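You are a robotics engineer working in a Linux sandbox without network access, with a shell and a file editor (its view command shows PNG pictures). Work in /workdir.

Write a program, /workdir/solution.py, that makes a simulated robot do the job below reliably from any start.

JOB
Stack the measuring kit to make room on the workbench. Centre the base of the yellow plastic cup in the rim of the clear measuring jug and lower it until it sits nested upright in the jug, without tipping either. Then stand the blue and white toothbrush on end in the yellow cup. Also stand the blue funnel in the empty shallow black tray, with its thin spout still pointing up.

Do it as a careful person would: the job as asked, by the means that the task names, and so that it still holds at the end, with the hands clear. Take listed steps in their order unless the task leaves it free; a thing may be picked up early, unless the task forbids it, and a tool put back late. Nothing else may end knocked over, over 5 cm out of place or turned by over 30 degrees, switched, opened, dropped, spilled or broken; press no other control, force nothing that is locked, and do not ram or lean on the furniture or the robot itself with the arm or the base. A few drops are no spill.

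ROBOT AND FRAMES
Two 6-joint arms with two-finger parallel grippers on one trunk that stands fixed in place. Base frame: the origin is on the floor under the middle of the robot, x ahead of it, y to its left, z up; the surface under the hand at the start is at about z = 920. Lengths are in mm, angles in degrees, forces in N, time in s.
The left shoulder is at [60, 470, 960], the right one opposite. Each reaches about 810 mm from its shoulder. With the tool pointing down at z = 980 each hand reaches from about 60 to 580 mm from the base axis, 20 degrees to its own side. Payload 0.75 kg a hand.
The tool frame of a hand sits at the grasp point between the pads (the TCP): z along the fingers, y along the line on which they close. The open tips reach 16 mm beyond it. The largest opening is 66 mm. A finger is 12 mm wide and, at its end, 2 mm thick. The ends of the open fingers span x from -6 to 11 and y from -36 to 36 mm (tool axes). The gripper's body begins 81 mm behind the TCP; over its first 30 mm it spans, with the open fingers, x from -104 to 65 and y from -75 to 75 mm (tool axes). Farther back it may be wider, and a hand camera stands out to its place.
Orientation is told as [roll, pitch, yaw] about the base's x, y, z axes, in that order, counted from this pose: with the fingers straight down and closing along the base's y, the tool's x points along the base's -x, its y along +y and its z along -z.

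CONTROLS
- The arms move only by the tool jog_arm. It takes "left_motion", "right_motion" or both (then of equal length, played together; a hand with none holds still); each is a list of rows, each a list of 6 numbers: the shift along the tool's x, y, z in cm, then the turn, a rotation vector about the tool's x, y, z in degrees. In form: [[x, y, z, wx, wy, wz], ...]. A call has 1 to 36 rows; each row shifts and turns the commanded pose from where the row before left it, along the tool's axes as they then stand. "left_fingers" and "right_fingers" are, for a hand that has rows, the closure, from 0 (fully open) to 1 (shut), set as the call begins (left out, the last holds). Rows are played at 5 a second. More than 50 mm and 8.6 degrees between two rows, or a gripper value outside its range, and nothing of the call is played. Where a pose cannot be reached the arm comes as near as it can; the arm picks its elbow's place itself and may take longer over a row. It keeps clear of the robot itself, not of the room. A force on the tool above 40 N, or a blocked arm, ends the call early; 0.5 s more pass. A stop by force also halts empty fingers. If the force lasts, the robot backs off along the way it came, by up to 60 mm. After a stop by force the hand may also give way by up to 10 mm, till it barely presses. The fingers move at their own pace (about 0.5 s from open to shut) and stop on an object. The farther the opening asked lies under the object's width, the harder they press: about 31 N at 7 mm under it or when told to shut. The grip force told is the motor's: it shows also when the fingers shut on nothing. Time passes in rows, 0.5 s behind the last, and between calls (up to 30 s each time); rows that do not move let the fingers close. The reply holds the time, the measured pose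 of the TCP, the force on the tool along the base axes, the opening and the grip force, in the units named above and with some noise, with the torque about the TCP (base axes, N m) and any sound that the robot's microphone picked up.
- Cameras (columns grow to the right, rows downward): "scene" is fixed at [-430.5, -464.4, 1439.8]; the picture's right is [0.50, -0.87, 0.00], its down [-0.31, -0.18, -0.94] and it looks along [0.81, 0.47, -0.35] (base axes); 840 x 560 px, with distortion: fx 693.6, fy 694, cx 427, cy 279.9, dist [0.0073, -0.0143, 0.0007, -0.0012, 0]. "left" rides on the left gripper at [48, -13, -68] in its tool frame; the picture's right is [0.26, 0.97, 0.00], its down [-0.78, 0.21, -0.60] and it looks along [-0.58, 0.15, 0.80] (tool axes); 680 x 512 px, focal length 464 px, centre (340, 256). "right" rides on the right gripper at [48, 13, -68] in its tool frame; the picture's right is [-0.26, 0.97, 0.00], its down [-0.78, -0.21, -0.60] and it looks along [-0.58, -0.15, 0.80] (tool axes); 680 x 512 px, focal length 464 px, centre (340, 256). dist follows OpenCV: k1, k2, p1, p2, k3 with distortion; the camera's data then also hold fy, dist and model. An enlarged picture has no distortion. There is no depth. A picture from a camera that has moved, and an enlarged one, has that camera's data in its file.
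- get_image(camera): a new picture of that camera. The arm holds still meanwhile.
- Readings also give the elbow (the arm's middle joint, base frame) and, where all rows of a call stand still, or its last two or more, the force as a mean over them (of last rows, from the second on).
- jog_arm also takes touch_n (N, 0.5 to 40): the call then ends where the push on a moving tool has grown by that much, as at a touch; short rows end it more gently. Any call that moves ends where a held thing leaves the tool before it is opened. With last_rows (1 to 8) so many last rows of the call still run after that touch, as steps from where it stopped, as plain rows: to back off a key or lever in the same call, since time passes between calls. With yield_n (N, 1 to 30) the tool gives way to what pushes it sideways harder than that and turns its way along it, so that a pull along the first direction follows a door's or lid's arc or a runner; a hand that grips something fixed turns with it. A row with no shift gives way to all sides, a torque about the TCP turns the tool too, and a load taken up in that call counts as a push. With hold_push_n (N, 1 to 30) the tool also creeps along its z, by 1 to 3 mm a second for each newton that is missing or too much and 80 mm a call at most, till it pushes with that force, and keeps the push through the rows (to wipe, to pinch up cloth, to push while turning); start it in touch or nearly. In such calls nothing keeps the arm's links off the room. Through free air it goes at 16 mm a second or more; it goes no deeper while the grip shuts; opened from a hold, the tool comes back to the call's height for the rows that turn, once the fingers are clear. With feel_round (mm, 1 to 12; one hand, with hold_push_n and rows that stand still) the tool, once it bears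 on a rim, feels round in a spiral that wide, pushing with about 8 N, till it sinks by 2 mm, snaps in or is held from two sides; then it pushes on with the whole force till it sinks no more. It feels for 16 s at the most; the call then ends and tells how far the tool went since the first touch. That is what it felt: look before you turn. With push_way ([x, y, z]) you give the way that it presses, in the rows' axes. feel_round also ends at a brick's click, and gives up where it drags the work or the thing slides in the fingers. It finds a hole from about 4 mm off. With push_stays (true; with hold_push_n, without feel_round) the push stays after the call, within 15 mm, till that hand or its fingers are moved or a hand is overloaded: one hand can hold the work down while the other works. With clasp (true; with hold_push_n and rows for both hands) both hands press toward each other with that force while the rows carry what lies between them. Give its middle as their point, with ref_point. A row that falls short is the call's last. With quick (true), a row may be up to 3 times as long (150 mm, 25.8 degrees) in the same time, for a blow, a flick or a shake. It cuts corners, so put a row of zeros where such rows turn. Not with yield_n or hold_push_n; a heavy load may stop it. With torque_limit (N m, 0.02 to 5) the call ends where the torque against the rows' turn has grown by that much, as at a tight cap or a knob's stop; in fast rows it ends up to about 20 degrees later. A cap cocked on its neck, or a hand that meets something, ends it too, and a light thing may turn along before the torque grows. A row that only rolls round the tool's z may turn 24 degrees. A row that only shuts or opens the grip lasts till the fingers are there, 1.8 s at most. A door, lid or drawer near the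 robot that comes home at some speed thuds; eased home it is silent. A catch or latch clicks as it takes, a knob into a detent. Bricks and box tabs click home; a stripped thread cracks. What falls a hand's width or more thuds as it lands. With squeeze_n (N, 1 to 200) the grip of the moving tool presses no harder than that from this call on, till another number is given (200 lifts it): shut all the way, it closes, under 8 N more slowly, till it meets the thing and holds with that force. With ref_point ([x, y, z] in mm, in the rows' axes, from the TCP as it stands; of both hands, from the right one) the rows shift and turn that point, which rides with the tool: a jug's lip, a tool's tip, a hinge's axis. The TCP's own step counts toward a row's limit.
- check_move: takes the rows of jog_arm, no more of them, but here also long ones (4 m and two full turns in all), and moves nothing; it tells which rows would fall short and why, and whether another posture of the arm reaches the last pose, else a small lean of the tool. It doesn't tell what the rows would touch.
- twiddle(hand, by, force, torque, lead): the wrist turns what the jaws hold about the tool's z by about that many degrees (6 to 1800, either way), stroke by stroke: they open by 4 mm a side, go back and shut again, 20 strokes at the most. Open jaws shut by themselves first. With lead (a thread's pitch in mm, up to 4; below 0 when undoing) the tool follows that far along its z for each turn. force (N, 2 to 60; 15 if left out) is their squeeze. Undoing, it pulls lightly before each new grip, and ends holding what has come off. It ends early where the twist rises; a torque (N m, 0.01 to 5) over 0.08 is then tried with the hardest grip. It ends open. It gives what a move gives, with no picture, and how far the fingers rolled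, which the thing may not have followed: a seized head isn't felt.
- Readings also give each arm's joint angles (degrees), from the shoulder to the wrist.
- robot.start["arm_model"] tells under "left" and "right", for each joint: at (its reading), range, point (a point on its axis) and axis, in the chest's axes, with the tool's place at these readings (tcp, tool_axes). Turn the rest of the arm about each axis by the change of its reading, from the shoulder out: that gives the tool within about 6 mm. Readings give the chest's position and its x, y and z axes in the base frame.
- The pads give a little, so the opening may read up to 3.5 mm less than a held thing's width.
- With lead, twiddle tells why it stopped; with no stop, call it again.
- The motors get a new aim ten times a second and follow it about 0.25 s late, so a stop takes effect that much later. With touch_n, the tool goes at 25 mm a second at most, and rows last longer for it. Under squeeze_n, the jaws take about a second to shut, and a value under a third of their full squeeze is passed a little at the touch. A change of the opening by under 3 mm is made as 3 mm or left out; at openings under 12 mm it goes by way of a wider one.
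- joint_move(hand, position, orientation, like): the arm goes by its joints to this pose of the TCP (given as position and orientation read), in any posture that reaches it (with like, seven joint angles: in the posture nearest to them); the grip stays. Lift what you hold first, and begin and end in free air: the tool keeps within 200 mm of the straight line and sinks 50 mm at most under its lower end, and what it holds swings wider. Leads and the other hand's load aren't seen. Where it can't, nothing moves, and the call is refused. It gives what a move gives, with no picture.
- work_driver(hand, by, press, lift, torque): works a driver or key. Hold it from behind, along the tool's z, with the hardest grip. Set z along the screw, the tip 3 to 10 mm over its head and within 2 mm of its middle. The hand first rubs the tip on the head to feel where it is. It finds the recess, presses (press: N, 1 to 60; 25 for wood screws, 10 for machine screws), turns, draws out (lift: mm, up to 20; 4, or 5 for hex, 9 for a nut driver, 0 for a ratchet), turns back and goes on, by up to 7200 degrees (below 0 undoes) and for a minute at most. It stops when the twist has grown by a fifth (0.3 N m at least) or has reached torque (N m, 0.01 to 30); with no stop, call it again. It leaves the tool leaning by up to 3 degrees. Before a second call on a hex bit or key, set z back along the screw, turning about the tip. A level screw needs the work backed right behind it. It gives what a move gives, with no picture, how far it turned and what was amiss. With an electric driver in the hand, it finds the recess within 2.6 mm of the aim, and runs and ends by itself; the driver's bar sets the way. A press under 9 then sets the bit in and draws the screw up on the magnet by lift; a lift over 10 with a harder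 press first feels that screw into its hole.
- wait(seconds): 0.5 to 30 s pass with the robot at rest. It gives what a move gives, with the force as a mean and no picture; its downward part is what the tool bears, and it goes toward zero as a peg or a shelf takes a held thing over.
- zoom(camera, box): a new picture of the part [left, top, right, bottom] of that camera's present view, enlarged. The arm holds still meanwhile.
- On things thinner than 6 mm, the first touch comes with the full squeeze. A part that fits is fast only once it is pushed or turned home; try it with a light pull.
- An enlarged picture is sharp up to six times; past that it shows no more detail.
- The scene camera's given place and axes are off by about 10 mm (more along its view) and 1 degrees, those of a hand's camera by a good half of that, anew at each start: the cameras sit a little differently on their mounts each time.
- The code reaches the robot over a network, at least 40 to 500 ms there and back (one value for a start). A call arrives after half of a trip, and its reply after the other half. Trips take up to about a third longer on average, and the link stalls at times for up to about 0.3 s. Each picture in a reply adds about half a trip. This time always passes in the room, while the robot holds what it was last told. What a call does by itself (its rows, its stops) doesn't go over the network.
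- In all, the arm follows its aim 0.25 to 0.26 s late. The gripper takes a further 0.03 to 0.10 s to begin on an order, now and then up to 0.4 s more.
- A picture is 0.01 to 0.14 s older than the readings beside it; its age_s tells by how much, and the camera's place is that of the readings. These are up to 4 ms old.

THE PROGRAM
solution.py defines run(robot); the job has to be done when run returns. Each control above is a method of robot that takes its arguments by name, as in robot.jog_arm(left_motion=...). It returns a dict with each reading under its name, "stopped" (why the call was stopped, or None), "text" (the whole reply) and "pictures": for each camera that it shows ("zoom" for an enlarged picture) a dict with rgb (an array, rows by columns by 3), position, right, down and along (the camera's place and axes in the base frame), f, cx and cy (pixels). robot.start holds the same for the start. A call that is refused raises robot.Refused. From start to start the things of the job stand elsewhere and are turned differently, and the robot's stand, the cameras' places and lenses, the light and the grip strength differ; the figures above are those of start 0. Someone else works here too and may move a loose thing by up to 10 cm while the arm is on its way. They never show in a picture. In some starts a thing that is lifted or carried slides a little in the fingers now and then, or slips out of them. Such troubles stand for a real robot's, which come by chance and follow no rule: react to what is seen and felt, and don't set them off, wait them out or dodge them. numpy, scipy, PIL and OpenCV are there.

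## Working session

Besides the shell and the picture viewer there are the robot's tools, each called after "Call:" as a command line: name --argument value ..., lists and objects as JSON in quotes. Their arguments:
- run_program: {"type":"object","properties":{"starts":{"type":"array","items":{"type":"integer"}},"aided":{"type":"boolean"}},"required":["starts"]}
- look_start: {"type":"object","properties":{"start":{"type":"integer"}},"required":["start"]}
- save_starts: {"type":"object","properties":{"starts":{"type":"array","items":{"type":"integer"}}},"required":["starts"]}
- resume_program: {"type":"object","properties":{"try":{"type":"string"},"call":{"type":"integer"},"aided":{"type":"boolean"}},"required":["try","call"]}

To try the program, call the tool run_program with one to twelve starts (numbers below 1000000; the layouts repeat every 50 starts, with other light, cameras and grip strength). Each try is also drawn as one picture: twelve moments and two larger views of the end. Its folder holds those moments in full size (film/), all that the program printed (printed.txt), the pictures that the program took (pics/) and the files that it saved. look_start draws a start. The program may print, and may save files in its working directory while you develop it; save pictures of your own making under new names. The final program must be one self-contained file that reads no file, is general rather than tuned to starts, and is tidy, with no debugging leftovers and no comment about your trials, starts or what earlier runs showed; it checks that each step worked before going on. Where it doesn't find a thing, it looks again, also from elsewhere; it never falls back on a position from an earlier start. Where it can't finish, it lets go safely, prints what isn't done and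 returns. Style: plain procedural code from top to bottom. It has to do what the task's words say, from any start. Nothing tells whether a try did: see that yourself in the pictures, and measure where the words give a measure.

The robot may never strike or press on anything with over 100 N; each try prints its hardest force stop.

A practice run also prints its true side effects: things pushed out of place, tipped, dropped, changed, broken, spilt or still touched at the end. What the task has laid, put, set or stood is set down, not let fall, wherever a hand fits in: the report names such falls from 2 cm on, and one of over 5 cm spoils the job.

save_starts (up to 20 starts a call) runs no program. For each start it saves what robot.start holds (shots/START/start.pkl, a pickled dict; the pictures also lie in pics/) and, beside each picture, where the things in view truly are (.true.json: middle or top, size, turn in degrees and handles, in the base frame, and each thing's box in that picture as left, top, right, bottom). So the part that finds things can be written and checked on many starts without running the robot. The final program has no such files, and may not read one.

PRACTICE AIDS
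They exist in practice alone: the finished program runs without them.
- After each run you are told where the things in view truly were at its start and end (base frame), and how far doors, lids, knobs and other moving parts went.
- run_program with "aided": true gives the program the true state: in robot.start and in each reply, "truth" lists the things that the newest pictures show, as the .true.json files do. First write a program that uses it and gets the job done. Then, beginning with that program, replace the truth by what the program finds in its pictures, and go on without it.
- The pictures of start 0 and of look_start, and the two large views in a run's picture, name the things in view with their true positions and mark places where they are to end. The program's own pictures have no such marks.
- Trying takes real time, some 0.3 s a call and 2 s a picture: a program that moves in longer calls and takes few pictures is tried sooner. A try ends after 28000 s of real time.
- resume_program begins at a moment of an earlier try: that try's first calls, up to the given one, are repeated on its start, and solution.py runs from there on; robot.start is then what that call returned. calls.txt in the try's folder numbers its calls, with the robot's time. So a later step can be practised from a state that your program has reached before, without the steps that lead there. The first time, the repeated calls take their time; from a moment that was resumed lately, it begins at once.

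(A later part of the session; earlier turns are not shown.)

Call:
run_program --starts '[602,605,609,612,615,616,619,623,625,629,633,637]' --aided false

```text
start 602: the program ran to its end; ended at 280 s after 130 calls; force stops 0; side effects: none; picture: runs/025_start602/film.png
truly, at the start (base frame, mm): plastic cup middle [523.0, -278.0, 970.0], turned -90.0 degrees; jug top [563.0, -148.0, 924.0], turned 177.0 degrees; cleaning toothbrush middle [454.0, -350.0, 928.0], turned 7.0 degrees; beaker top [523.0, -278.0, 924.0], turned -90.0 degrees; funnel middle [531.0, 362.0, 982.0], turned -158.0 degrees; draining tray top [501.0, 128.0, 922.0], turned 86.0 degrees; hex key middle [450.0, -490.0, 922.0], turned -10.0 degrees; usb stick middle [590.0, -510.0, 924.0], turned -30.0 degrees; smudged paper towel middle [474.0, -736.0, 922.0], its own corners [[378.0, -563.0, 923.0], [308.0, -832.0, 896.0], [570.0, -909.0, 923.0], [647.0, -640.0, 923.0]], 100% lying open; wet cube middle [670.0, -480.0, 939.0], turned -70.0 degrees; wet pawn middle [670.0, -400.0, 949.0], turned -90.0 degrees; measuring jug middle [548.0, -147.0, 992.0], turned 177.0 degrees
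truly, at the end (base frame, mm): plastic cup middle [556.0, -147.0, 974.0], turned -83.0 degrees; jug top [563.0, -148.0, 924.0], turned 177.0 degrees; cleaning toothbrush middle [572.0, -137.0, 1014.0], turned 32.0 degrees; beaker top [556.0, -147.0, 928.0], turned -83.0 degrees; funnel middle [499.0, 130.0, 986.0], turned 128.0 degrees; hex key middle [450.0, -490.0, 922.0], turned -10.0 degrees; usb stick middle [590.0, -510.0, 924.0], turned -30.0 degrees
truly, parts that move: washer timer dial turns from 0 (shut) to 180 (open) degrees: 0 at the start, 0 to 0 on the way, 0 at the end; washer start key slides from 0 (shut) to 2 (open) mm: -0 at the start, -0 to -0 on the way, -0 at the end; curing box door turns from 0 (shut) to 110 (open) degrees: 0 at the start, 0 to 0 on the way, 0 at the end; curing box timer dial turns from 0 (shut) to 180 (open) degrees: 0 at the start, 0 to 0 on the way, 0 at the end; curing box start key slides from 0 (shut) to 2 (open) mm: -0 at the start, -0 to -0 on the way, -0 at the end; bench scale tare button slides from 0 (shut) to 2 (open) mm: -0 at the start, -0 to -0 on the way, -0 at the end
done: the cup nested in the jug
done: the toothbrush stood in the cup
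done: the funnel stood in the tray

start 605: the program ran to its end; ended at 309 s after 126 calls; force stops 0; side effects: none; picture: runs/025_start605/film.png
truly, at the start (base frame, mm): plastic cup middle [530.0, -247.0, 970.0], turned 13.0 degrees; cleaning toothbrush middle [353.0, -371.0, 928.0], turned 134.0 degrees; beaker top [530.0, -247.0, 924.0], turned 13.0 degrees; funnel middle [475.0, 308.0, 982.0], turned 178.0 degrees; draining tray top [450.0, 120.0, 922.0], turned -90.0 degrees; hex key middle [400.0, -540.0, 922.0], turned -10.0 degrees; usb stick middle [540.0, -560.0, 924.0], turned -30.0 degrees; wet pawn middle [620.0, -450.0, 949.0], turned -90.0 degrees; wet cube middle [620.0, -530.0, 939.0], turned -70.0 degrees; smudged paper towel middle [424.0, -786.0, 922.0], its own corners [[328.0, -613.0, 923.0], [258.0, -882.0, 896.0], [520.0, -959.0, 923.0], [597.0, -690.0, 923.0]], 100% lying open; washer start key middle [669.0, -325.0, 966.0], slid to -0.0 (shut 0.0, open 2.0); draining tray middle [450.0, 120.0, 929.0], turned -90.0 degrees; drip tray middle [680.0, -490.0, 929.0], turned -90.0 degrees
truly, at the end (base frame, mm): plastic cup middle [394.0, -61.0, 974.0], turned 25.0 degrees; jug top [398.0, -65.0, 924.0], turned -16.0 degrees; cleaning toothbrush middle [404.0, -40.0, 1021.0], turned 70.0 degrees; beaker top [394.0, -61.0, 928.0], turned 25.0 degrees; funnel middle [446.0, 125.0, 986.0], turned 137.0 degrees; hex key middle [400.0, -540.0, 922.0], turned -10.0 degrees; usb stick middle [540.0, -560.0, 924.0], turned -30.0 degrees; wet pawn middle [620.0, -450.0, 949.0], turned -90.0 degrees; wet cube middle [620.0, -530.0, 939.0], turned -70.0 degrees
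truly, parts that move: washer start key slides from 0 (shut) to 2 (open) mm: -0 at the start, -0 to -0 on the way, -0 at the end; washer timer dial turns from 0 (shut) to 180 (open) degrees: 0 at the start, 0 to 0 on the way, 0 at the end; curing box door turns from 0 (shut) to 110 (open) degrees: 0 at the start, 0 to 0 on the way, 0 at the end; curing box timer dial turns from 0 (shut) to 180 (open) degrees: 0 at the start, 0 to 0 on the way, 0 at the end; curing box start key slides from 0 (shut) to 2 (open) mm: -0 at the start, -0 to -0 on the way, -0 at the end; bench scale tare button slides from 0 (shut) to 2 (open) mm: -0 at the start, -0 to -0 on the way, -0 at the end
done: the cup nested in the jug
done: the toothbrush stood in the cup
done: the funnel stood in the tray

start 609: the program ran to its end; ended at 359 s after 200 calls; force stops 0; side effects: none; picture: runs/025_start609/film.png
truly, at the start (base frame, mm): plastic cup middle [448.0, -340.0, 970.0], turned 172.0 degrees; jug top [409.0, -45.0, 924.0], turned 128.0 degrees; cleaning toothbrush middle [307.0, -276.0, 928.0], turned -40.0 degrees; beaker top [448.0, -340.0, 924.0], turned 172.0 degrees; funnel middle [416.0, 542.0, 982.0], turned 94.0 degrees; hex key middle [350.0, -440.0, 922.0], turned -10.0 degrees; usb stick middle [490.0, -460.0, 924.0], turned -30.0 degrees; smudged paper towel middle [374.0, -686.0, 922.0], its own corners [[278.0, -513.0, 923.0], [208.0, -782.0, 896.0], [470.0, -859.0, 923.0], [547.0, -590.0, 923.0]], 100% lying open; wet cube middle [570.0, -430.0, 939.0], turned -70.0 degrees; wet pawn middle [570.0, -350.0, 949.0], turned -90.0 degrees; silicone mat middle [418.0, -747.0, 921.0], its own corners [[270.0, -507.0, 921.0], [254.0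, -976.0, 921.0], [566.0, -987.0, 921.0], [582.0, -518.0, 921.0]], 100% lying open; draining tray middle [410.0, 181.0, 929.0], turned 99.0 degrees; curing box door middle [624.0, 253.0, 1113.0], turned to 0.0 degrees (shut 0.0, open 110.0); stained paper towel middle [402.0, -790.0, 923.0], its own corners [[275.0, -643.0, 923.0], [260.0, -923.0, 923.0], [529.0, -937.0, 923.0], [544.0, -657.0, 923.0]], 100% lying open; drip tray middle [630.0, -390.0, 929.0], turned -90.0 degrees; tongs middle [560.0, 229.0, 935.0], turned -90.0 degrees
truly, at the end (base frame, mm): plastic cup middle [415.0, -46.0, 974.0], turned 169.0 degrees; jug top [409.0, -45.0, 924.0], turned 128.0 degrees; cleaning toothbrush middle [434.0, -30.0, 1021.0], turned 47.0 degrees; beaker top [415.0, -46.0, 928.0], turned 169.0 degrees; funnel middle [414.0, 186.0, 986.0], turned 57.0 degrees; hex key middle [350.0, -440.0, 922.0], turned -10.0 degrees; usb stick middle [490.0, -460.0, 924.0], turned -30.0 degrees; smudged paper towel middle [374.0, -686.0, 922.0], its own corners [[278.0, -513.0, 923.0], [208.0, -782.0, 896.0], [470.0, -859.0, 923.0], [547.0, -590.0, 923.0]], 100% lying open; wet cube middle [570.0, -430.0, 939.0], turned -70.0 degrees; curing box door middle [624.0, 253.0, 1113.0], turned to 0.0 degrees (shut 0.0, open 110.0); wet pawn middle [570.0, -350.0, 949.0], turned -90.0 degrees; draining tray middle [410.0, 181.0, 929.0], turned 99.0 degrees; silicone mat middle [418.0, -747.0, 921.0], its own corners [[270.0, -507.0, 921.0], [254.0, -976.0, 921.0], [566.0, -987.0, 921.0], [582.0, -518.0, 921.0]], 100% lying open; tongs middle [560.0, 229.0, 935.0], turned -90.0 degrees; curing box timer dial middle [608.0, 245.0, 966.0], turned to 0.0 degrees (shut 0.0, open 180.0)
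truly, parts that move: curing box door turns from 0 (shut) to 110 (open) degrees: 0 at the start, 0 to 0 on the way, 0 at the end; curing box timer dial turns from 0 (shut) to 180 (open) degrees: 0 at the start, 0 to 0 on the way, 0 at the end; washer start key slides from 0 (shut) to 2 (open) mm: -0 at the start, -0 to -0 on the way, -0 at the end; washer timer dial turns from 0 (shut) to 180 (open) degrees: 0 at the start, 0 to 0 on the way, 0 at the end; curing box start key slides from 0 (shut) to 2 (open) mm: -0 at the start, -0 to -0 on the way, -0 at the end; bench scale tare button slides from 0 (shut) to 2 (open) mm: -0 at the start, -0 to -0 on the way, -0 at the end
the cup is not where it was
the jug does not show from the side
right arm stopped: stopped in row 9 (right hand): the held thing left the tool; the commanded pose is now the measured one
right arm stopped: stopped in row 5 (right hand): the held thing left the tool; the commanded pose is now the measured one
done: the cup nested in the jug
done: the toothbrush stood in the cup
done: the funnel stood in the tray

start 612: the program ran to its end; ended at 259 s after 126 calls; force stops 0; side effects: none; picture: runs/025_start612/film.png
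truly, at the start (base frame, mm): plastic cup middle [341.0, -299.0, 970.0], turned -144.0 degrees; jug top [399.0, -94.0, 924.0], turned 57.0 degrees; cleaning toothbrush middle [402.0, -393.0, 928.0], turned 173.0 degrees; beaker top [341.0, -299.0, 924.0], turned -144.0 degrees; funnel middle [382.0, 388.0, 982.0], turned -146.0 degrees; hex key middle [350.0, -490.0, 922.0], turned -10.0 degrees; usb stick middle [490.0, -510.0, 924.0], turned -30.0 degrees; wet cube middle [570.0, -480.0, 939.0], turned -70.0 degrees; wet pawn middle [570.0, -400.0, 949.0], turned -90.0 degrees; smudged paper towel middle [374.0, -736.0, 922.0], its own corners [[278.0, -563.0, 923.0], [208.0, -832.0, 896.0], [470.0, -909.0, 923.0], [547.0, -640.0, 923.0]], 100% lying open; drip tray middle [630.0, -440.0, 929.0], turned -90.0 degrees; draining tray middle [419.0, 156.0, 929.0], turned 70.0 degrees; silicone mat middle [418.0, -797.0, 921.0], its own corners [[270.0, -557.0, 921.0], [254.0, -1026.0, 921.0], [566.0, -1037.0, 921.0], [582.0, -568.0, 921.0]], 100% lying open; washer start key middle [619.0, -275.0, 966.0], slid to -0.0 (shut 0.0, open 2.0); curing box door middle [624.0, 203.0, 1113.0], turned to 0.0 degrees (shut 0.0, open 110.0); wet tower middle [670.0, -480.0, 960.0], turned -30.0 degrees
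truly, at the end (base frame, mm): plastic cup middle [392.0, -91.0, 974.0], turned -146.0 degrees; jug top [399.0, -94.0, 924.0], turned 57.0 degrees; cleaning toothbrush middle [402.0, -75.0, 1014.0], turned 66.0 degrees; beaker top [392.0, -91.0, 928.0], turned -146.0 degrees; funnel middle [415.0, 161.0, 986.0], turned 154.0 degrees; hex key middle [350.0, -490.0, 922.0], turned -10.0 degrees; usb stick middle [490.0, -510.0, 924.0], turned -30.0 degrees; wet cube middle [570.0, -480.0, 939.0], turned -70.0 degrees; wet pawn middle [570.0, -400.0, 949.0], turned -90.0 degrees; curing box door middle [624.0, 203.0, 1113.0], turned to 0.0 degrees (shut 0.0, open 110.0); smudged paper towel middle [374.0, -736.0, 922.0], its own corners [[278.0, -563.0, 923.0], [208.0, -832.0, 896.0], [470.0, -909.0, 923.0], [547.0, -640.0, 923.0]], 100% lying open; draining tray middle [419.0, 156.0, 929.0], turned 70.0 degrees; measuring jug middle [407.0, -82.0, 992.0], turned 57.0 degrees; washer start key middle [619.0, -275.0, 966.0], slid to -0.0 (shut 0.0, open 2.0); drip tray middle [630.0, -440.0, 929.0], turned -90.0 degrees
truly, parts that move: washer start key slides from 0 (shut) to 2 (open) mm: -0 at the start, -0 to -0 on the way, -0 at the end; curing box door turns from 0 (shut) to 110 (open) degrees: 0 at the start, 0 to 0 on the way, 0 at the end; washer timer dial turns from 0 (shut) to 180 (open) degrees: 0 at the start, 0 to 0 on the way, 0 at the end; curing box timer dial turns from 0 (shut) to 180 (open) degrees: 0 at the start, 0 to 0 on the way, 0 at the end; curing box start key slides from 0 (shut) to 2 (open) mm: -0 at the start, -0 to -0 on the way, -0 at the end; bench scale tare button slides from 0 (shut) to 2 (open) mm: -0 at the start, -0 to -0 on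 the way, -0 at the end
done: the cup nested in the jug
done: the toothbrush stood in the cup
done: the funnel stood in the tray

start 615: the program ran to its end; ended at 369 s after 180 calls; force stops 0; side effects: none; picture: runs/025_start615/film.png
truly, at the start (base frame, mm): plastic cup middle [529.0, -330.0, 970.0], turned 16.0 degrees; jug top [396.0, -141.0, 924.0], turned -159.0 degrees; cleaning toothbrush middle [391.0, -366.0, 928.0], turned 99.0 degrees; beaker top [529.0, -330.0, 924.0], turned 16.0 degrees; funnel middle [548.0, 392.0, 982.0], turned 108.0 degrees; draining tray top [468.0, 110.0, 922.0], turned -19.0 degrees; hex key middle [400.0, -540.0, 922.0], turned -10.0 degrees; usb stick middle [540.0, -560.0, 924.0], turned -30.0 degrees; measuring jug middle [382.0, -146.0, 992.0], turned -159.0 degrees; wet pawn middle [620.0, -450.0, 949.0], turned -90.0 degrees; wet cube middle [620.0, -530.0, 939.0], turned -70.0 degrees; smudged paper towel middle [424.0, -786.0, 922.0], its own corners [[328.0, -613.0, 923.0], [258.0, -882.0, 896.0], [520.0, -959.0, 923.0], [597.0, -690.0, 923.0]], 100% lying open; washer start key middle [669.0, -325.0, 966.0], slid to -0.0 (shut 0.0, open 2.0); drip tray middle [680.0, -490.0, 929.0], turned -90.0 degrees
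truly, at the end (base frame, mm): plastic cup middle [398.0, -144.0, 974.0], turned 35.0 degrees; jug top [396.0, -141.0, 924.0], turned -159.0 degrees; cleaning toothbrush middle [420.0, -133.0, 1022.0], turned 26.0 degrees; beaker top [398.0, -144.0, 928.0], turned 35.0 degrees; funnel middle [468.0, 114.0, 986.0], turned 118.0 degrees; hex key middle [400.0, -540.0, 922.0], turned -10.0 degrees; usb stick middle [540.0, -560.0, 924.0], turned -30.0 degrees; measuring jug middle [382.0, -146.0, 992.0], turned -159.0 degrees; wet pawn middle [620.0, -450.0, 949.0], turned -90.0 degrees; wet cube middle [620.0, -530.0, 939.0], turned -70.0 degrees
truly, parts that move: washer start key slides from 0 (shut) to 2 (open) mm: -0 at the start, -0 to -0 on the way, -0 at the end; washer timer dial turns from 0 (shut) to 180 (open) degrees: 0 at the start, 0 to 0 on the way, 0 at the end; curing box door turns from 0 (shut) to 110 (open) degrees: 0 at the start, 0 to 0 on the way, 0 at the end; curing box timer dial turns from 0 (shut) to 180 (open) degrees: 0 at the start, 0 to 0 on the way, 0 at the end; curing box start key slides from 0 (shut) to 2 (open) mm: -0 at the start, -0 to -0 on the way, -0 at the end; bench scale tare button slides from 0 (shut) to 2 (open) mm: -0 at the start, -0 to -0 on the way, -0 at the end
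setting the brush down on the bench
setting the brush down on the bench
done: the cup nested in the jug
done: the toothbrush stood in the cup
done: the funnel stood in the tray

start 616: the program ran to its end; ended at 310 s after 153 calls; force stops 0; side effects: none; picture: runs/025_start616/film.png
truly, at the start (base frame, mm): plastic cup middle [610.0, -386.0, 970.0], turned -76.0 degrees; cleaning toothbrush middle [464.0, -426.0, 928.0], turned 34.0 degrees; beaker top [610.0, -386.0, 924.0], turned -76.0 degrees; funnel middle [502.0, 436.0, 982.0], turned 122.0 degrees; draining tray top [529.0, 107.0, 922.0], turned 92.0 degrees; hex key middle [500.0, -540.0, 922.0], turned -10.0 degrees; measuring jug middle [548.0, -216.0, 992.0], turned -8.0 degrees; usb stick middle [640.0, -560.0, 924.0], turned -30.0 degrees
truly, at the end (base frame, mm): plastic cup middle [538.0, -212.0, 974.0], turned -110.0 degrees; jug top [534.0, -214.0, 924.0], turned -8.0 degrees; cleaning toothbrush middle [561.0, -204.0, 1022.0], turned 35.0 degrees; beaker top [538.0, -212.0, 928.0], turned -110.0 degrees; funnel middle [524.0, 112.0, 986.0], turned 131.0 degrees; hex key middle [500.0, -540.0, 922.0], turned -10.0 degrees; measuring jug middle [549.0, -216.0, 992.0], turned -8.0 degrees
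truly, parts that move: curing box door turns from 0 (shut) to 110 (open) degrees: 0 at the start, 0 to 0 on the way, 0 at the end; washer start key slides from 0 (shut) to 2 (open) mm: -0 at the start, -0 to -0 on the way, -0 at the end; washer timer dial turns from 0 (shut) to 180 (open) degrees: 0 at the start, 0 to 0 on the way, 0 at the end; curing box start key slides from 0 (shut) to 2 (open) mm: -0 at the start, -0 to -0 on the way, -0 at the end; curing box timer dial turns from 0 (shut) to 180 (open) degrees: 0 at the start, 0 to 0 on the way, 0 at the end; bench scale tare button slides from 0 (shut) to 2 (open) mm: -0 at the start, -0 to -0 on the way, -0 at the end
setting the brush down on the bench
done: the cup nested in the jug
done: the toothbrush stood in the cup
done: the funnel stood in the tray

start 619: the program ran to its end; ended at 269 s after 125 calls; force stops 0; side effects: none; picture: runs/025_start619/film.png
truly, at the start (base frame, mm): plastic cup middle [487.0, -283.0, 970.0], turned -16.0 degrees; cleaning toothbrush middle [396.0, -389.0, 928.0], turned 171.0 degrees; beaker top [487.0, -283.0, 924.0], turned -16.0 degrees; funnel middle [545.0, 448.0, 982.0], turned -150.0 degrees; draining tray top [401.0, 230.0, 922.0], turned 41.0 degrees; hex key middle [400.0, -490.0, 922.0], turned -10.0 degrees; usb stick middle [540.0, -510.0, 924.0], turned -30.0 degrees; draining tray middle [401.0, 230.0, 929.0], turned 41.0 degrees; smudged paper towel middle [424.0, -736.0, 922.0], its own corners [[328.0, -563.0, 923.0], [258.0, -832.0, 896.0], [520.0, -909.0, 923.0], [597.0, -640.0, 923.0]], 100% lying open; wet cube middle [620.0, -480.0, 939.0], turned -70.0 degrees; wet pawn middle [620.0, -400.0, 949.0], turned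 -90.0 degrees; silicone mat middle [468.0, -797.0, 921.0], its own corners [[320.0, -557.0, 921.0], [304.0, -1026.0, 921.0], [616.0, -1037.0, 921.0], [632.0, -568.0, 921.0]], 100% lying open; drip tray middle [680.0, -440.0, 929.0], turned -90.0 degrees
truly, at the end (base frame, mm): plastic cup middle [391.0, -44.0, 974.0], turned -10.0 degrees; jug top [387.0, -44.0, 924.0], turned 166.0 degrees; cleaning toothbrush middle [400.0, -21.0, 1022.0], turned 75.0 degrees; beaker top [391.0, -44.0, 928.0], turned -10.0 degrees; funnel middle [395.0, 229.0, 986.0], turned -178.0 degrees; hex key middle [400.0, -490.0, 922.0], turned -10.0 degrees; draining tray middle [401.0, 230.0, 929.0], turned 41.0 degrees; usb stick middle [540.0, -510.0, 924.0], turned -30.0 degrees; wet pawn middle [620.0, -400.0, 949.0], turned -90.0 degrees; wet cube middle [620.0, -480.0, 939.0], turned -70.0 degrees; smudged paper towel middle [424.0, -736.0, 922.0], its own corners [[328.0, -563.0, 923.0], [258.0, -832.0, 896.0], [520.0, -909.0, 923.0], [597.0, -640.0, 923.0]], 100% lying open
truly, parts that move: washer timer dial turns from 0 (shut) to 180 (open) degrees: 0 at the start, 0 to 0 on the way, 0 at the end; washer start key slides from 0 (shut) to 2 (open) mm: -0 at the start, -0 to -0 on the way, -0 at the end; curing box door turns from 0 (shut) to 110 (open) degrees: 0 at the start, 0 to 0 on the way, 0 at the end; curing box timer dial turns from 0 (shut) to 180 (open) degrees: 0 at the start, 0 to 0 on the way, 0 at the end; curing box start key slides from 0 (shut) to 2 (open) mm: -0 at the start, -0 to -0 on the way, -0 at the end; bench scale tare button slides from 0 (shut) to 2 (open) mm: -0 at the start, -0 to -0 on the way, -0 at the end
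done: the cup nested in the jug
done: the toothbrush stood in the cup
done: the funnel stood in the tray

start 623: the program ran to its end; ended at 298 s after 131 calls; force stops 0; side effects: none; picture: runs/025_start623/film.png
truly, at the start (base frame, mm): plastic cup middle [485.0, -300.0, 970.0], turned 92.0 degrees; jug top [497.0, -166.0, 924.0], turned 22.0 degrees; cleaning toothbrush middle [370.0, -361.0, 928.0], turned 107.0 degrees; beaker top [485.0, -300.0, 924.0], turned 92.0 degrees; funnel middle [425.0, 445.0, 982.0], turned 97.0 degrees; draining tray top [408.0, 156.0, 922.0], turned -85.0 degrees; hex key middle [400.0, -490.0, 922.0], turned -10.0 degrees; usb stick middle [540.0, -510.0, 924.0], turned -30.0 degrees; smudged paper towel middle [424.0, -736.0, 922.0], its own corners [[328.0, -563.0, 923.0], [258.0, -832.0, 896.0], [520.0, -909.0, 923.0], [597.0, -640.0, 923.0]], 100% lying open; wet cube middle [620.0, -480.0, 939.0], turned -70.0 degrees; wet pawn middle [620.0, -400.0, 949.0], turned -90.0 degrees; draining tray middle [408.0, 156.0, 929.0], turned -85.0 degrees; measuring jug middle [511.0, -160.0, 992.0], turned 22.0 degrees; silicone mat middle [468.0, -797.0, 921.0], its own corners [[320.0, -557.0, 921.0], [304.0, -1026.0, 921.0], [616.0, -1037.0, 921.0], [632.0, -568.0, 921.0]], 100% lying open; drip tray middle [680.0, -440.0, 929.0], turned -90.0 degrees
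truly, at the end (base frame, mm): plastic cup middle [497.0, -166.0, 974.0], turned 75.0 degrees; cleaning toothbrush middle [510.0, -152.0, 1014.0], turned 56.0 degrees; funnel middle [414.0, 162.0, 986.0], turned 56.0 degrees; hex key middle [400.0, -490.0, 922.0], turned -10.0 degrees; usb stick middle [540.0, -510.0, 924.0], turned -30.0 degrees; measuring jug middle [511.0, -160.0, 992.0], turned 23.0 degrees; draining tray middle [408.0, 156.0, 929.0], turned -85.0 degrees; wet pawn middle [620.0, -400.0, 949.0], turned -90.0 degrees; wet cube middle [620.0, -480.0, 939.0], turned -70.0 degrees; smudged paper towel middle [424.0, -736.0, 922.0], its own corners [[328.0, -563.0, 923.0], [258.0, -832.0, 896.0], [520.0, -909.0, 923.0], [597.0, -640.0, 923.0]], 100% lying open
truly, parts that move: washer timer dial turns from 0 (shut) to 180 (open) degrees: 0 at the start, 0 to 0 on the way, 0 at the end; washer start key slides from 0 (shut) to 2 (open) mm: -0 at the start, -0 to -0 on the way, -0 at the end; curing box door turns from 0 (shut) to 110 (open) degrees: 0 at the start, 0 to 0 on the way, 0 at the end; curing box timer dial turns from 0 (shut) to 180 (open) degrees: 0 at the start, 0 to 0 on the way, 0 at the end; curing box start key slides from 0 (shut) to 2 (open) mm: -0 at the start, -0 to -0 on the way, -0 at the end; bench scale tare button slides from 0 (shut) to 2 (open) mm: -0 at the start, -0 to -0 on the way, -0 at the end
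done: the cup nested in the jug
done: the toothbrush stood in the cup
done: the funnel stood in the tray

start 625: the program ran to its end; ended at 321 s after 128 calls; force stops 0; side effects: none; picture: runs/025_start625/film.png
truly, at the start (base frame, mm): plastic cup middle [444.0, -268.0, 970.0], turned 2.0 degrees; jug top [505.0, -33.0, 924.0], turned 165.0 degrees; cleaning toothbrush middle [452.0, -371.0, 928.0], turned 159.0 degrees; beaker top [444.0, -268.0, 924.0], turned 2.0 degrees; funnel middle [550.0, 412.0, 982.0], turned 33.0 degrees; draining tray top [441.0, 149.0, 922.0], turned 2.0 degrees; hex key middle [450.0, -490.0, 922.0], turned -10.0 degrees; usb stick middle [590.0, -510.0, 924.0], turned -30.0 degrees; smudged paper towel middle [474.0, -736.0, 922.0], its own corners [[378.0, -563.0, 923.0], [308.0, -832.0, 896.0], [570.0, -909.0, 923.0], [647.0, -640.0, 923.0]], 100% lying open; draining tray middle [441.0, 149.0, 929.0], turned 2.0 degrees; wet cube middle [670.0, -480.0, 939.0], turned -70.0 degrees; wet pawn middle [670.0, -400.0, 949.0], turned -90.0 degrees
truly, at the end (base frame, mm): plastic cup middle [489.0, -34.0, 974.0], turned -20.0 degrees; jug top [505.0, -34.0, 924.0], turned 165.0 degrees; cleaning toothbrush middle [505.0, -25.0, 1014.0], turned 33.0 degrees; beaker top [489.0, -34.0, 928.0], turned -20.0 degrees; funnel middle [444.0, 152.0, 986.0], turned 42.0 degrees; hex key middle [450.0, -490.0, 922.0], turned -10.0 degrees; usb stick middle [590.0, -510.0, 924.0], turned -30.0 degrees; draining tray middle [441.0, 149.0, 929.0], turned 2.0 degrees
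truly, parts that move: washer timer dial turns from 0 (shut) to 180 (open) degrees: 0 at the start, 0 to 0 on the way, 0 at the end; washer start key slides from 0 (shut) to 2 (open) mm: -0 at the start, -0 to -0 on the way, -0 at the end; curing box door turns from 0 (shut) to 110 (open) degrees: 0 at the start, 0 to 0 on the way, 0 at the end; curing box timer dial turns from 0 (shut) to 180 (open) degrees: 0 at the start, 0 to 0 on the way, 0 at the end; curing box start key slides from 0 (shut) to 2 (open) mm: -0 at the start, -0 to -0 on the way, -0 at the end; bench scale tare button slides from 0 (shut) to 2 (open) mm: -0 at the start, -0 to -0 on the way, -0 at the end
done: the cup nested in the jug
done: the toothbrush stood in the cup
done: the funnel stood in the tray

start 629: the program ran to its end; ended at 258 s after 123 calls; force stops 0; side effects: none; picture: runs/025_start629/film.png
truly, at the start (base frame, mm): plastic cup middle [453.0, -283.0, 970.0], turned 0.0 degrees; jug top [362.0, -98.0, 924.0], turned -115.0 degrees; cleaning toothbrush middle [290.0, -322.0, 928.0], turned -68.0 degrees; beaker top [453.0, -283.0, 924.0], turned 0.0 degrees; funnel middle [465.0, 439.0, 982.0], turned 153.0 degrees; draining tray top [338.0, 166.0, 922.0], turned -135.0 degrees; hex key middle [350.0, -490.0, 922.0], turned -10.0 degrees; usb stick middle [490.0, -510.0, 924.0], turned -30.0 degrees; wet cube middle [570.0, -480.0, 939.0], turned -70.0 degrees; wet pawn middle [570.0, -400.0, 949.0], turned -90.0 degrees; smudged paper towel middle [374.0, -736.0, 922.0], its own corners [[278.0, -563.0, 923.0], [208.0, -832.0, 896.0], [470.0, -909.0, 923.0], [547.0, -640.0, 923.0]], 100% lying open; draining tray middle [338.0, 166.0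, 929.0], turned -135.0 degrees; drip tray middle [630.0, -440.0, 929.0], turned -90.0 degrees; measuring jug middle [356.0, -111.0, 992.0], turned -115.0 degrees; silicone mat middle [418.0, -797.0, 921.0], its own corners [[270.0, -557.0, 921.0], [254.0, -1026.0, 921.0], [566.0, -1037.0, 921.0], [582.0, -568.0, 921.0]], 100% lying open; washer start key middle [619.0, -275.0, 966.0], slid to -0.0 (shut 0.0, open 2.0)
truly, at the end (base frame, mm): plastic cup middle [359.0, -99.0, 974.0], turned 13.0 degrees; jug top [362.0, -98.0, 924.0], turned -115.0 degrees; cleaning toothbrush middle [380.0, -86.0, 1022.0], turned 36.0 degrees; beaker top [359.0, -99.0, 928.0], turned 13.0 degrees; funnel middle [339.0, 171.0, 986.0], turned 89.0 degrees; hex key middle [350.0, -490.0, 922.0], turned -10.0 degrees; usb stick middle [490.0, -510.0, 924.0], turned -30.0 degrees; wet pawn middle [570.0, -400.0, 949.0], turned -90.0 degrees; wet cube middle [570.0, -480.0, 939.0], turned -70.0 degrees; draining tray middle [338.0, 166.0, 929.0], turned -135.0 degrees; measuring jug middle [356.0, -111.0, 992.0], turned -115.0 degrees; smudged paper towel middle [374.0, -736.0, 922.0], its own corners [[278.0, -563.0, 923.0], [208.0, -832.0, 896.0], [470.0, -909.0, 923.0], [547.0, -640.0, 923.0]], 100% lying open; curing box door middle [624.0, 203.0, 1113.0], turned to 0.0 degrees (shut 0.0, open 110.0)
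truly, parts that move: washer start key slides from 0 (shut) to 2 (open) mm: -0 at the start, -0 to -0 on the way, -0 at the end; curing box door turns from 0 (shut) to 110 (open) degrees: 0 at the start, 0 to 0 on the way, 0 at the end; washer timer dial turns from 0 (shut) to 180 (open) degrees: 0 at the start, 0 to 0 on the way, 0 at the end; curing box timer dial turns from 0 (shut) to 180 (open) degrees: 0 at the start, 0 to 0 on the way, 0 at the end; curing box start key slides from 0 (shut) to 2 (open) mm: -0 at the start, -0 to -0 on the way, -0 at the end; bench scale tare button slides from 0 (shut) to 2 (open) mm: -0 at the start, -0 to -0 on the way, -0 at the end
done: the cup nested in the jug
done: the toothbrush stood in the cup
done: the funnel stood in the tray

start 633: the program ran to its end; ended at 279 s after 126 calls; force stops 0; side effects: none; picture: runs/025_start633/film.png
truly, at the start (base frame, mm): plastic cup middle [320.0, -208.0, 970.0], turned 154.0 degrees; jug top [372.0, -29.0, 924.0], turned -49.0 degrees; cleaning toothbrush middle [377.0, -351.0, 928.0], turned -170.0 degrees; beaker top [320.0, -208.0, 924.0], turned 154.0 degrees; funnel middle [355.0, 407.0, 982.0], turned 111.0 degrees; draining tray top [400.0, 170.0, 922.0], turned -90.0 degrees; hex key middle [350.0, -490.0, 922.0], turned -10.0 degrees; usb stick middle [490.0, -510.0, 924.0], turned -30.0 degrees; wet cube middle [570.0, -480.0, 939.0], turned -70.0 degrees; wet pawn middle [570.0, -400.0, 949.0], turned -90.0 degrees; smudged paper towel middle [374.0, -736.0, 922.0], its own corners [[278.0, -563.0, 923.0], [208.0, -832.0, 896.0], [470.0, -909.0, 923.0], [547.0, -640.0, 923.0]], 100% lying open; draining tray middle [400.0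, 170.0, 929.0], turned -90.0 degrees; drip tray middle [630.0, -440.0, 929.0], turned -90.0 degrees; silicone mat middle [418.0, -797.0, 921.0], its own corners [[270.0, -557.0, 921.0], [254.0, -1026.0, 921.0], [566.0, -1037.0, 921.0], [582.0, -568.0, 921.0]], 100% lying open; curing box door middle [624.0, 203.0, 1113.0], turned to 0.0 degrees (shut 0.0, open 110.0); wet tower middle [670.0, -480.0, 960.0], turned -30.0 degrees
truly, at the end (base frame, mm): plastic cup middle [368.0, -27.0, 974.0], turned 144.0 degrees; jug top [372.0, -29.0, 924.0], turned -49.0 degrees; cleaning toothbrush middle [377.0, -4.0, 1022.0], turned 72.0 degrees; beaker top [368.0, -27.0, 928.0], turned 144.0 degrees; funnel middle [406.0, 175.0, 986.0], turned 52.0 degrees; hex key middle [350.0, -490.0, 922.0], turned -10.0 degrees; usb stick middle [490.0, -510.0, 924.0], turned -30.0 degrees; wet cube middle [570.0, -480.0, 939.0], turned -70.0 degrees; wet pawn middle [570.0, -400.0, 949.0], turned -90.0 degrees; draining tray middle [400.0, 170.0, 929.0], turned -90.0 degrees; smudged paper towel middle [374.0, -736.0, 922.0], its own corners [[278.0, -563.0, 923.0], [208.0, -832.0, 896.0], [470.0, -909.0, 923.0], [547.0, -640.0, 923.0]], 100% lying open; curing box door middle [624.0, 203.0, 1113.0], turned to 0.0 degrees (shut 0.0, open 110.0); washer start key middle [619.0, -275.0, 966.0], slid to -0.0 (shut 0.0, open 2.0); drip tray middle [630.0, -440.0, 929.0], turned -90.0 degrees
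truly, parts that move: curing box door turns from 0 (shut) to 110 (open) degrees: 0 at the start, 0 to 0 on the way, 0 at the end; washer start key slides from 0 (shut) to 2 (open) mm: -0 at the start, -0 to -0 on the way, -0 at the end; washer timer dial turns from 0 (shut) to 180 (open) degrees: 0 at the start, 0 to 0 on the way, 0 at the end; curing box timer dial turns from 0 (shut) to 180 (open) degrees: 0 at the start, 0 to 0 on the way, 0 at the end; curing box start key slides from 0 (shut) to 2 (open) mm: -0 at the start, -0 to -0 on the way, -0 at the end; bench scale tare button slides from 0 (shut) to 2 (open) mm: -0 at the start, -0 to -0 on the way, -0 at the end
done: the cup nested in the jug
done: the toothbrush stood in the cup
done: the funnel stood in the tray

start 637: the program ran to its end; ended at 298 s after 144 calls; force stops 0; side effects: none; picture: runs/025_start637/film.png
truly, at the start (base frame, mm): plastic cup middle [422.0, -168.0, 970.0], turned -75.0 degrees; jug top [433.0, 9.0, 924.0], turned -132.0 degrees; cleaning toothbrush middle [452.0, -338.0, 928.0], turned 178.0 degrees; beaker top [422.0, -168.0, 924.0], turned -75.0 degrees; funnel middle [406.0, 406.0, 982.0], turned -139.0 degrees; draining tray top [450.0, 220.0, 922.0], turned -90.0 degrees; hex key middle [400.0, -440.0, 922.0], turned -10.0 degrees; usb stick middle [540.0, -460.0, 924.0], turned -30.0 degrees; smudged paper towel middle [424.0, -686.0, 922.0], its own corners [[328.0, -513.0, 923.0], [258.0, -782.0, 896.0], [520.0, -859.0, 923.0], [597.0, -590.0, 923.0]], 100% lying open; draining tray middle [450.0, 220.0, 929.0], turned -90.0 degrees; wet cube middle [620.0, -430.0, 939.0], turned -70.0 degrees; silicone mat middle [468.0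, -747.0, 921.0], its own corners [[320.0, -507.0, 921.0], [304.0, -976.0, 921.0], [616.0, -987.0, 921.0], [632.0, -518.0, 921.0]], 100% lying open; wet pawn middle [620.0, -350.0, 949.0], turned -90.0 degrees; stained paper towel middle [452.0, -790.0, 923.0], its own corners [[325.0, -643.0, 923.0], [310.0, -923.0, 923.0], [579.0, -937.0, 923.0], [594.0, -657.0, 923.0]], 100% lying open; curing box door middle [674.0, 253.0, 1113.0], turned to 0.0 degrees (shut 0.0, open 110.0); tongs middle [610.0, 229.0, 935.0], turned -90.0 degrees
truly, at the end (base frame, mm): plastic cup middle [432.0, 13.0, 974.0], turned -53.0 degrees; jug top [427.0, 11.0, 924.0], turned -124.0 degrees; cleaning toothbrush middle [443.0, 35.0, 1022.0], turned 67.0 degrees; beaker top [432.0, 13.0, 928.0], turned -53.0 degrees; funnel middle [448.0, 212.0, 986.0], turned -131.0 degrees; hex key middle [400.0, -440.0, 922.0], turned -10.0 degrees; usb stick middle [540.0, -460.0, 924.0], turned -30.0 degrees; smudged paper towel middle [424.0, -686.0, 922.0], its own corners [[328.0, -513.0, 923.0], [258.0, -782.0, 896.0], [520.0, -859.0, 923.0], [597.0, -590.0, 923.0]], 100% lying open; draining tray middle [450.0, 220.0, 929.0], turned -90.0 degrees; wet cube middle [620.0, -430.0, 939.0], turned -70.0 degrees; curing box door middle [674.0, 253.0, 1113.0], turned to 0.0 degrees (shut 0.0, open 110.0); wet pawn middle [620.0, -350.0, 949.0], turned -90.0 degrees
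truly, parts that move: curing box door turns from 0 (shut) to 110 (open) degrees: 0 at the start, 0 to 0 on the way, 0 at the end; washer timer dial turns from 0 (shut) to 180 (open) degrees: 0 at the start, 0 to 0 on the way, 0 at the end; washer start key slides from 0 (shut) to 2 (open) mm: -0 at the start, -0 to -0 on the way, -0 at the end; curing box timer dial turns from 0 (shut) to 180 (open) degrees: 0 at the start, 0 to 0 on the way, 0 at the end; curing box start key slides from 0 (shut) to 2 (open) mm: -0 at the start, -0 to -0 on the way, -0 at the end; bench scale tare button slides from 0 (shut) to 2 (open) mm: -0 at the start, -0 to -0 on the way, -0 at the end
the funnel is not where it was
done: the cup nested in the jug
done: the toothbrush stood in the cup
done: the funnel stood in the tray
```

```bash
cd /workdir && cat ends.py; python3 ends.py 025; ls runs/025_start609 runs/025_start609/film; cat runs/025_start609/printed.txt; echo; cut -c1-170 runs/025_start609/calls.txt | sed -n 55,200p
```

```text
import sys,glob
from PIL import Image, ImageDraw
ims=[]
for d in sorted(glob.glob(f'runs/{sys.argv[1]}_start*')):
    im=Image.open(sorted(glob.glob(d+'/film/*.png'))[-1]).convert('RGB').crop((20,0,620,400)).resize((510,340),Image.LANCZOS)
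    ImageDraw.Draw(im).text((5,5),d[14:],fill=(255,0,0)); ims.append(im)
M=Image.new('RGB',(510*3,340*((len(ims)+2)//3)))
for i,im in enumerate(ims): M.paste(im,((i%3)*510,(i//3)*340))
M.save('v/a.jpg',quality=92)
runs/025_start609:
calls.txt
film
film.png
pics
printed.txt
solution.py

runs/025_start609/film:
00_0s.png
01_21s.png
02_45s.png
03_73s.png
04_95s.png
05_115s.png
06_146s.png
07_174s.png
08_208s.png
09_249s.png
10_316s.png
11_359s.png
the cup is not where it was
the jug does not show from the side
right arm stopped: stopped in row 9 (right hand): the held thing left the tool; the commanded pose is now the measured one
right arm stopped: stopped in row 5 (right hand): the held thing left the tool; the commanded pose is now the measured one
done: the cup nested in the jug
done: the toothbrush stood in the cup
done: the funnel stood in the tray

55 95.2 s jog_arm
56 95.3 s get_image
57 103.1 s jog_arm
58 104.8 s jog_arm
59 104.9 s get_image
60 106.8 s jog_arm
61 108.0 s jog_arm
62 109.1 s jog_arm
63 110.3 s jog_arm
64 111.5 s jog_arm
65 111.5 s get_image
66 113.6 s jog_arm
67 115.2 s jog_arm
68 116.8 s jog_arm
69 116.8 s get_image
70 120.3 s jog_arm
71 124.2 s jog_arm
72 124.2 s get_image
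73 124.4 s get_image
74 127.5 s jog_arm
75 127.6 s get_image
76 131.1 s jog_arm
77 131.1 s get_image
78 131.2 s get_image
79 134.7 s jog_arm
80 134.7 s get_image
81 137.1 s jog_arm
82 138.7 s jog_arm
83 140.2 s jog_arm
84 143.0 s jog_arm
85 144.6 s jog_arm
86 146.3 s jog_arm
87 152.9 s jog_arm
88 153.0 s get_image
89 154.5 s jog_arm
90 154.8 s get_image
91 157.6 s jog_arm
92 157.7 s get_image
93 161.7 s jog_arm
94 164.5 s jog_arm
95 164.5 s get_image
96 166.4 s jog_arm
97 166.5 s get_image
98 167.6 s jog_arm
99 168.8 s jog_arm
100 168.8 s get_image
101 170.3 s jog_arm
102 172.2 s jog_arm
103 173.8 s jog_arm
104 175.3 s jog_arm
105 176.9 s jog_arm
106 179.7 s jog_arm
107 181.4 s jog_arm
108 184.0 s jog_arm
109 187.9 s jog_arm
110 188.0 s get_image
111 189.6 s jog_arm
112 189.7 s get_image
113 192.5 s jog_arm
114 192.6 s get_image
115 197.0 s jog_arm
116 199.8 s jog_arm
117 199.8 s get_image
118 201.7 s jog_arm
119 202.9 s jog_arm
120 204.1 s jog_arm
121 204.1 s get_image
122 205.2 s jog_arm
123 206.4 s jog_arm
124 206.4 s get_image
125 207.9 s jog_arm
126 209.7 s jog_arm
127 211.3 s jog_arm
128 213.1 s jog_arm
129 214.6 s jog_arm
130 216.6 s jog_arm
131 218.3 s jog_arm
132 221.5 s jog_arm
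133 225.7 s jog_arm
134 225.8 s get_image
135 227.5 s jog_arm
136 227.6 s get_image
137 230.5 s jog_arm
138 230.5 s get_image
139 235.1 s jog_arm
140 237.9 s jog_arm
141 237.9 s get_image
142 239.8 s jog_arm
143 239.9 s get_image
144 241.0 s jog_arm
145 241.0 s get_image
146 242.5 s jog_arm
147 243.7 s jog_arm
148 245.5 s jog_arm
149 247.0 s jog_arm
150 248.6 s jog_arm
151 250.2 s jog_arm
152 255.2 s jog_arm
153 260.4 s jog_arm
154 260.4 s get_image
155 261.8 s jog_arm
156 261.9 s get_image
157 265.4 s jog_arm
158 267.2 s jog_arm
159 268.8 s jog_arm
160 270.7 s jog_arm
161 272.3 s jog_arm
162 274.5 s jog_arm
163 274.5 s get_image
164 280.7 s jog_arm
165 280.7 s get_image
166 284.6 s jog_arm
167 284.6 s get_image
168 291.8 s jog_arm
169 291.9 s get_image
170 300.0 s jog_arm
171 301.3 s jog_arm
172 303.1 s jog_arm
173 303.4 s get_image
174 305.2 s jog_arm
175 306.4 s jog_arm
176 307.6 s jog_arm
177 307.6 s get_image
178 310.1 s jog_arm
179 311.2 s jog_arm
180 312.8 s jog_arm
181 314.4 s jog_arm
182 314.5 s get_image
183 316.4 s jog_arm
184 324.1 s jog_arm
185 324.9 s jog_arm
186 325.0 s get_image
187 325.3 s get_image
188 327.0 s jog_arm
189 328.1 s jog_arm
190 329.3 s jog_arm
191 330.5 s jog_arm
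192 331.7 s jog_arm
193 334.0 s jog_arm
194 335.6 s jog_arm
195 338.2 s jog_arm
196 346.0 s jog_arm
197 346.2 s get_image
198 350.2 s jog_arm
199 358.0 s jog_arm
200 359.0 s jog_arm
```

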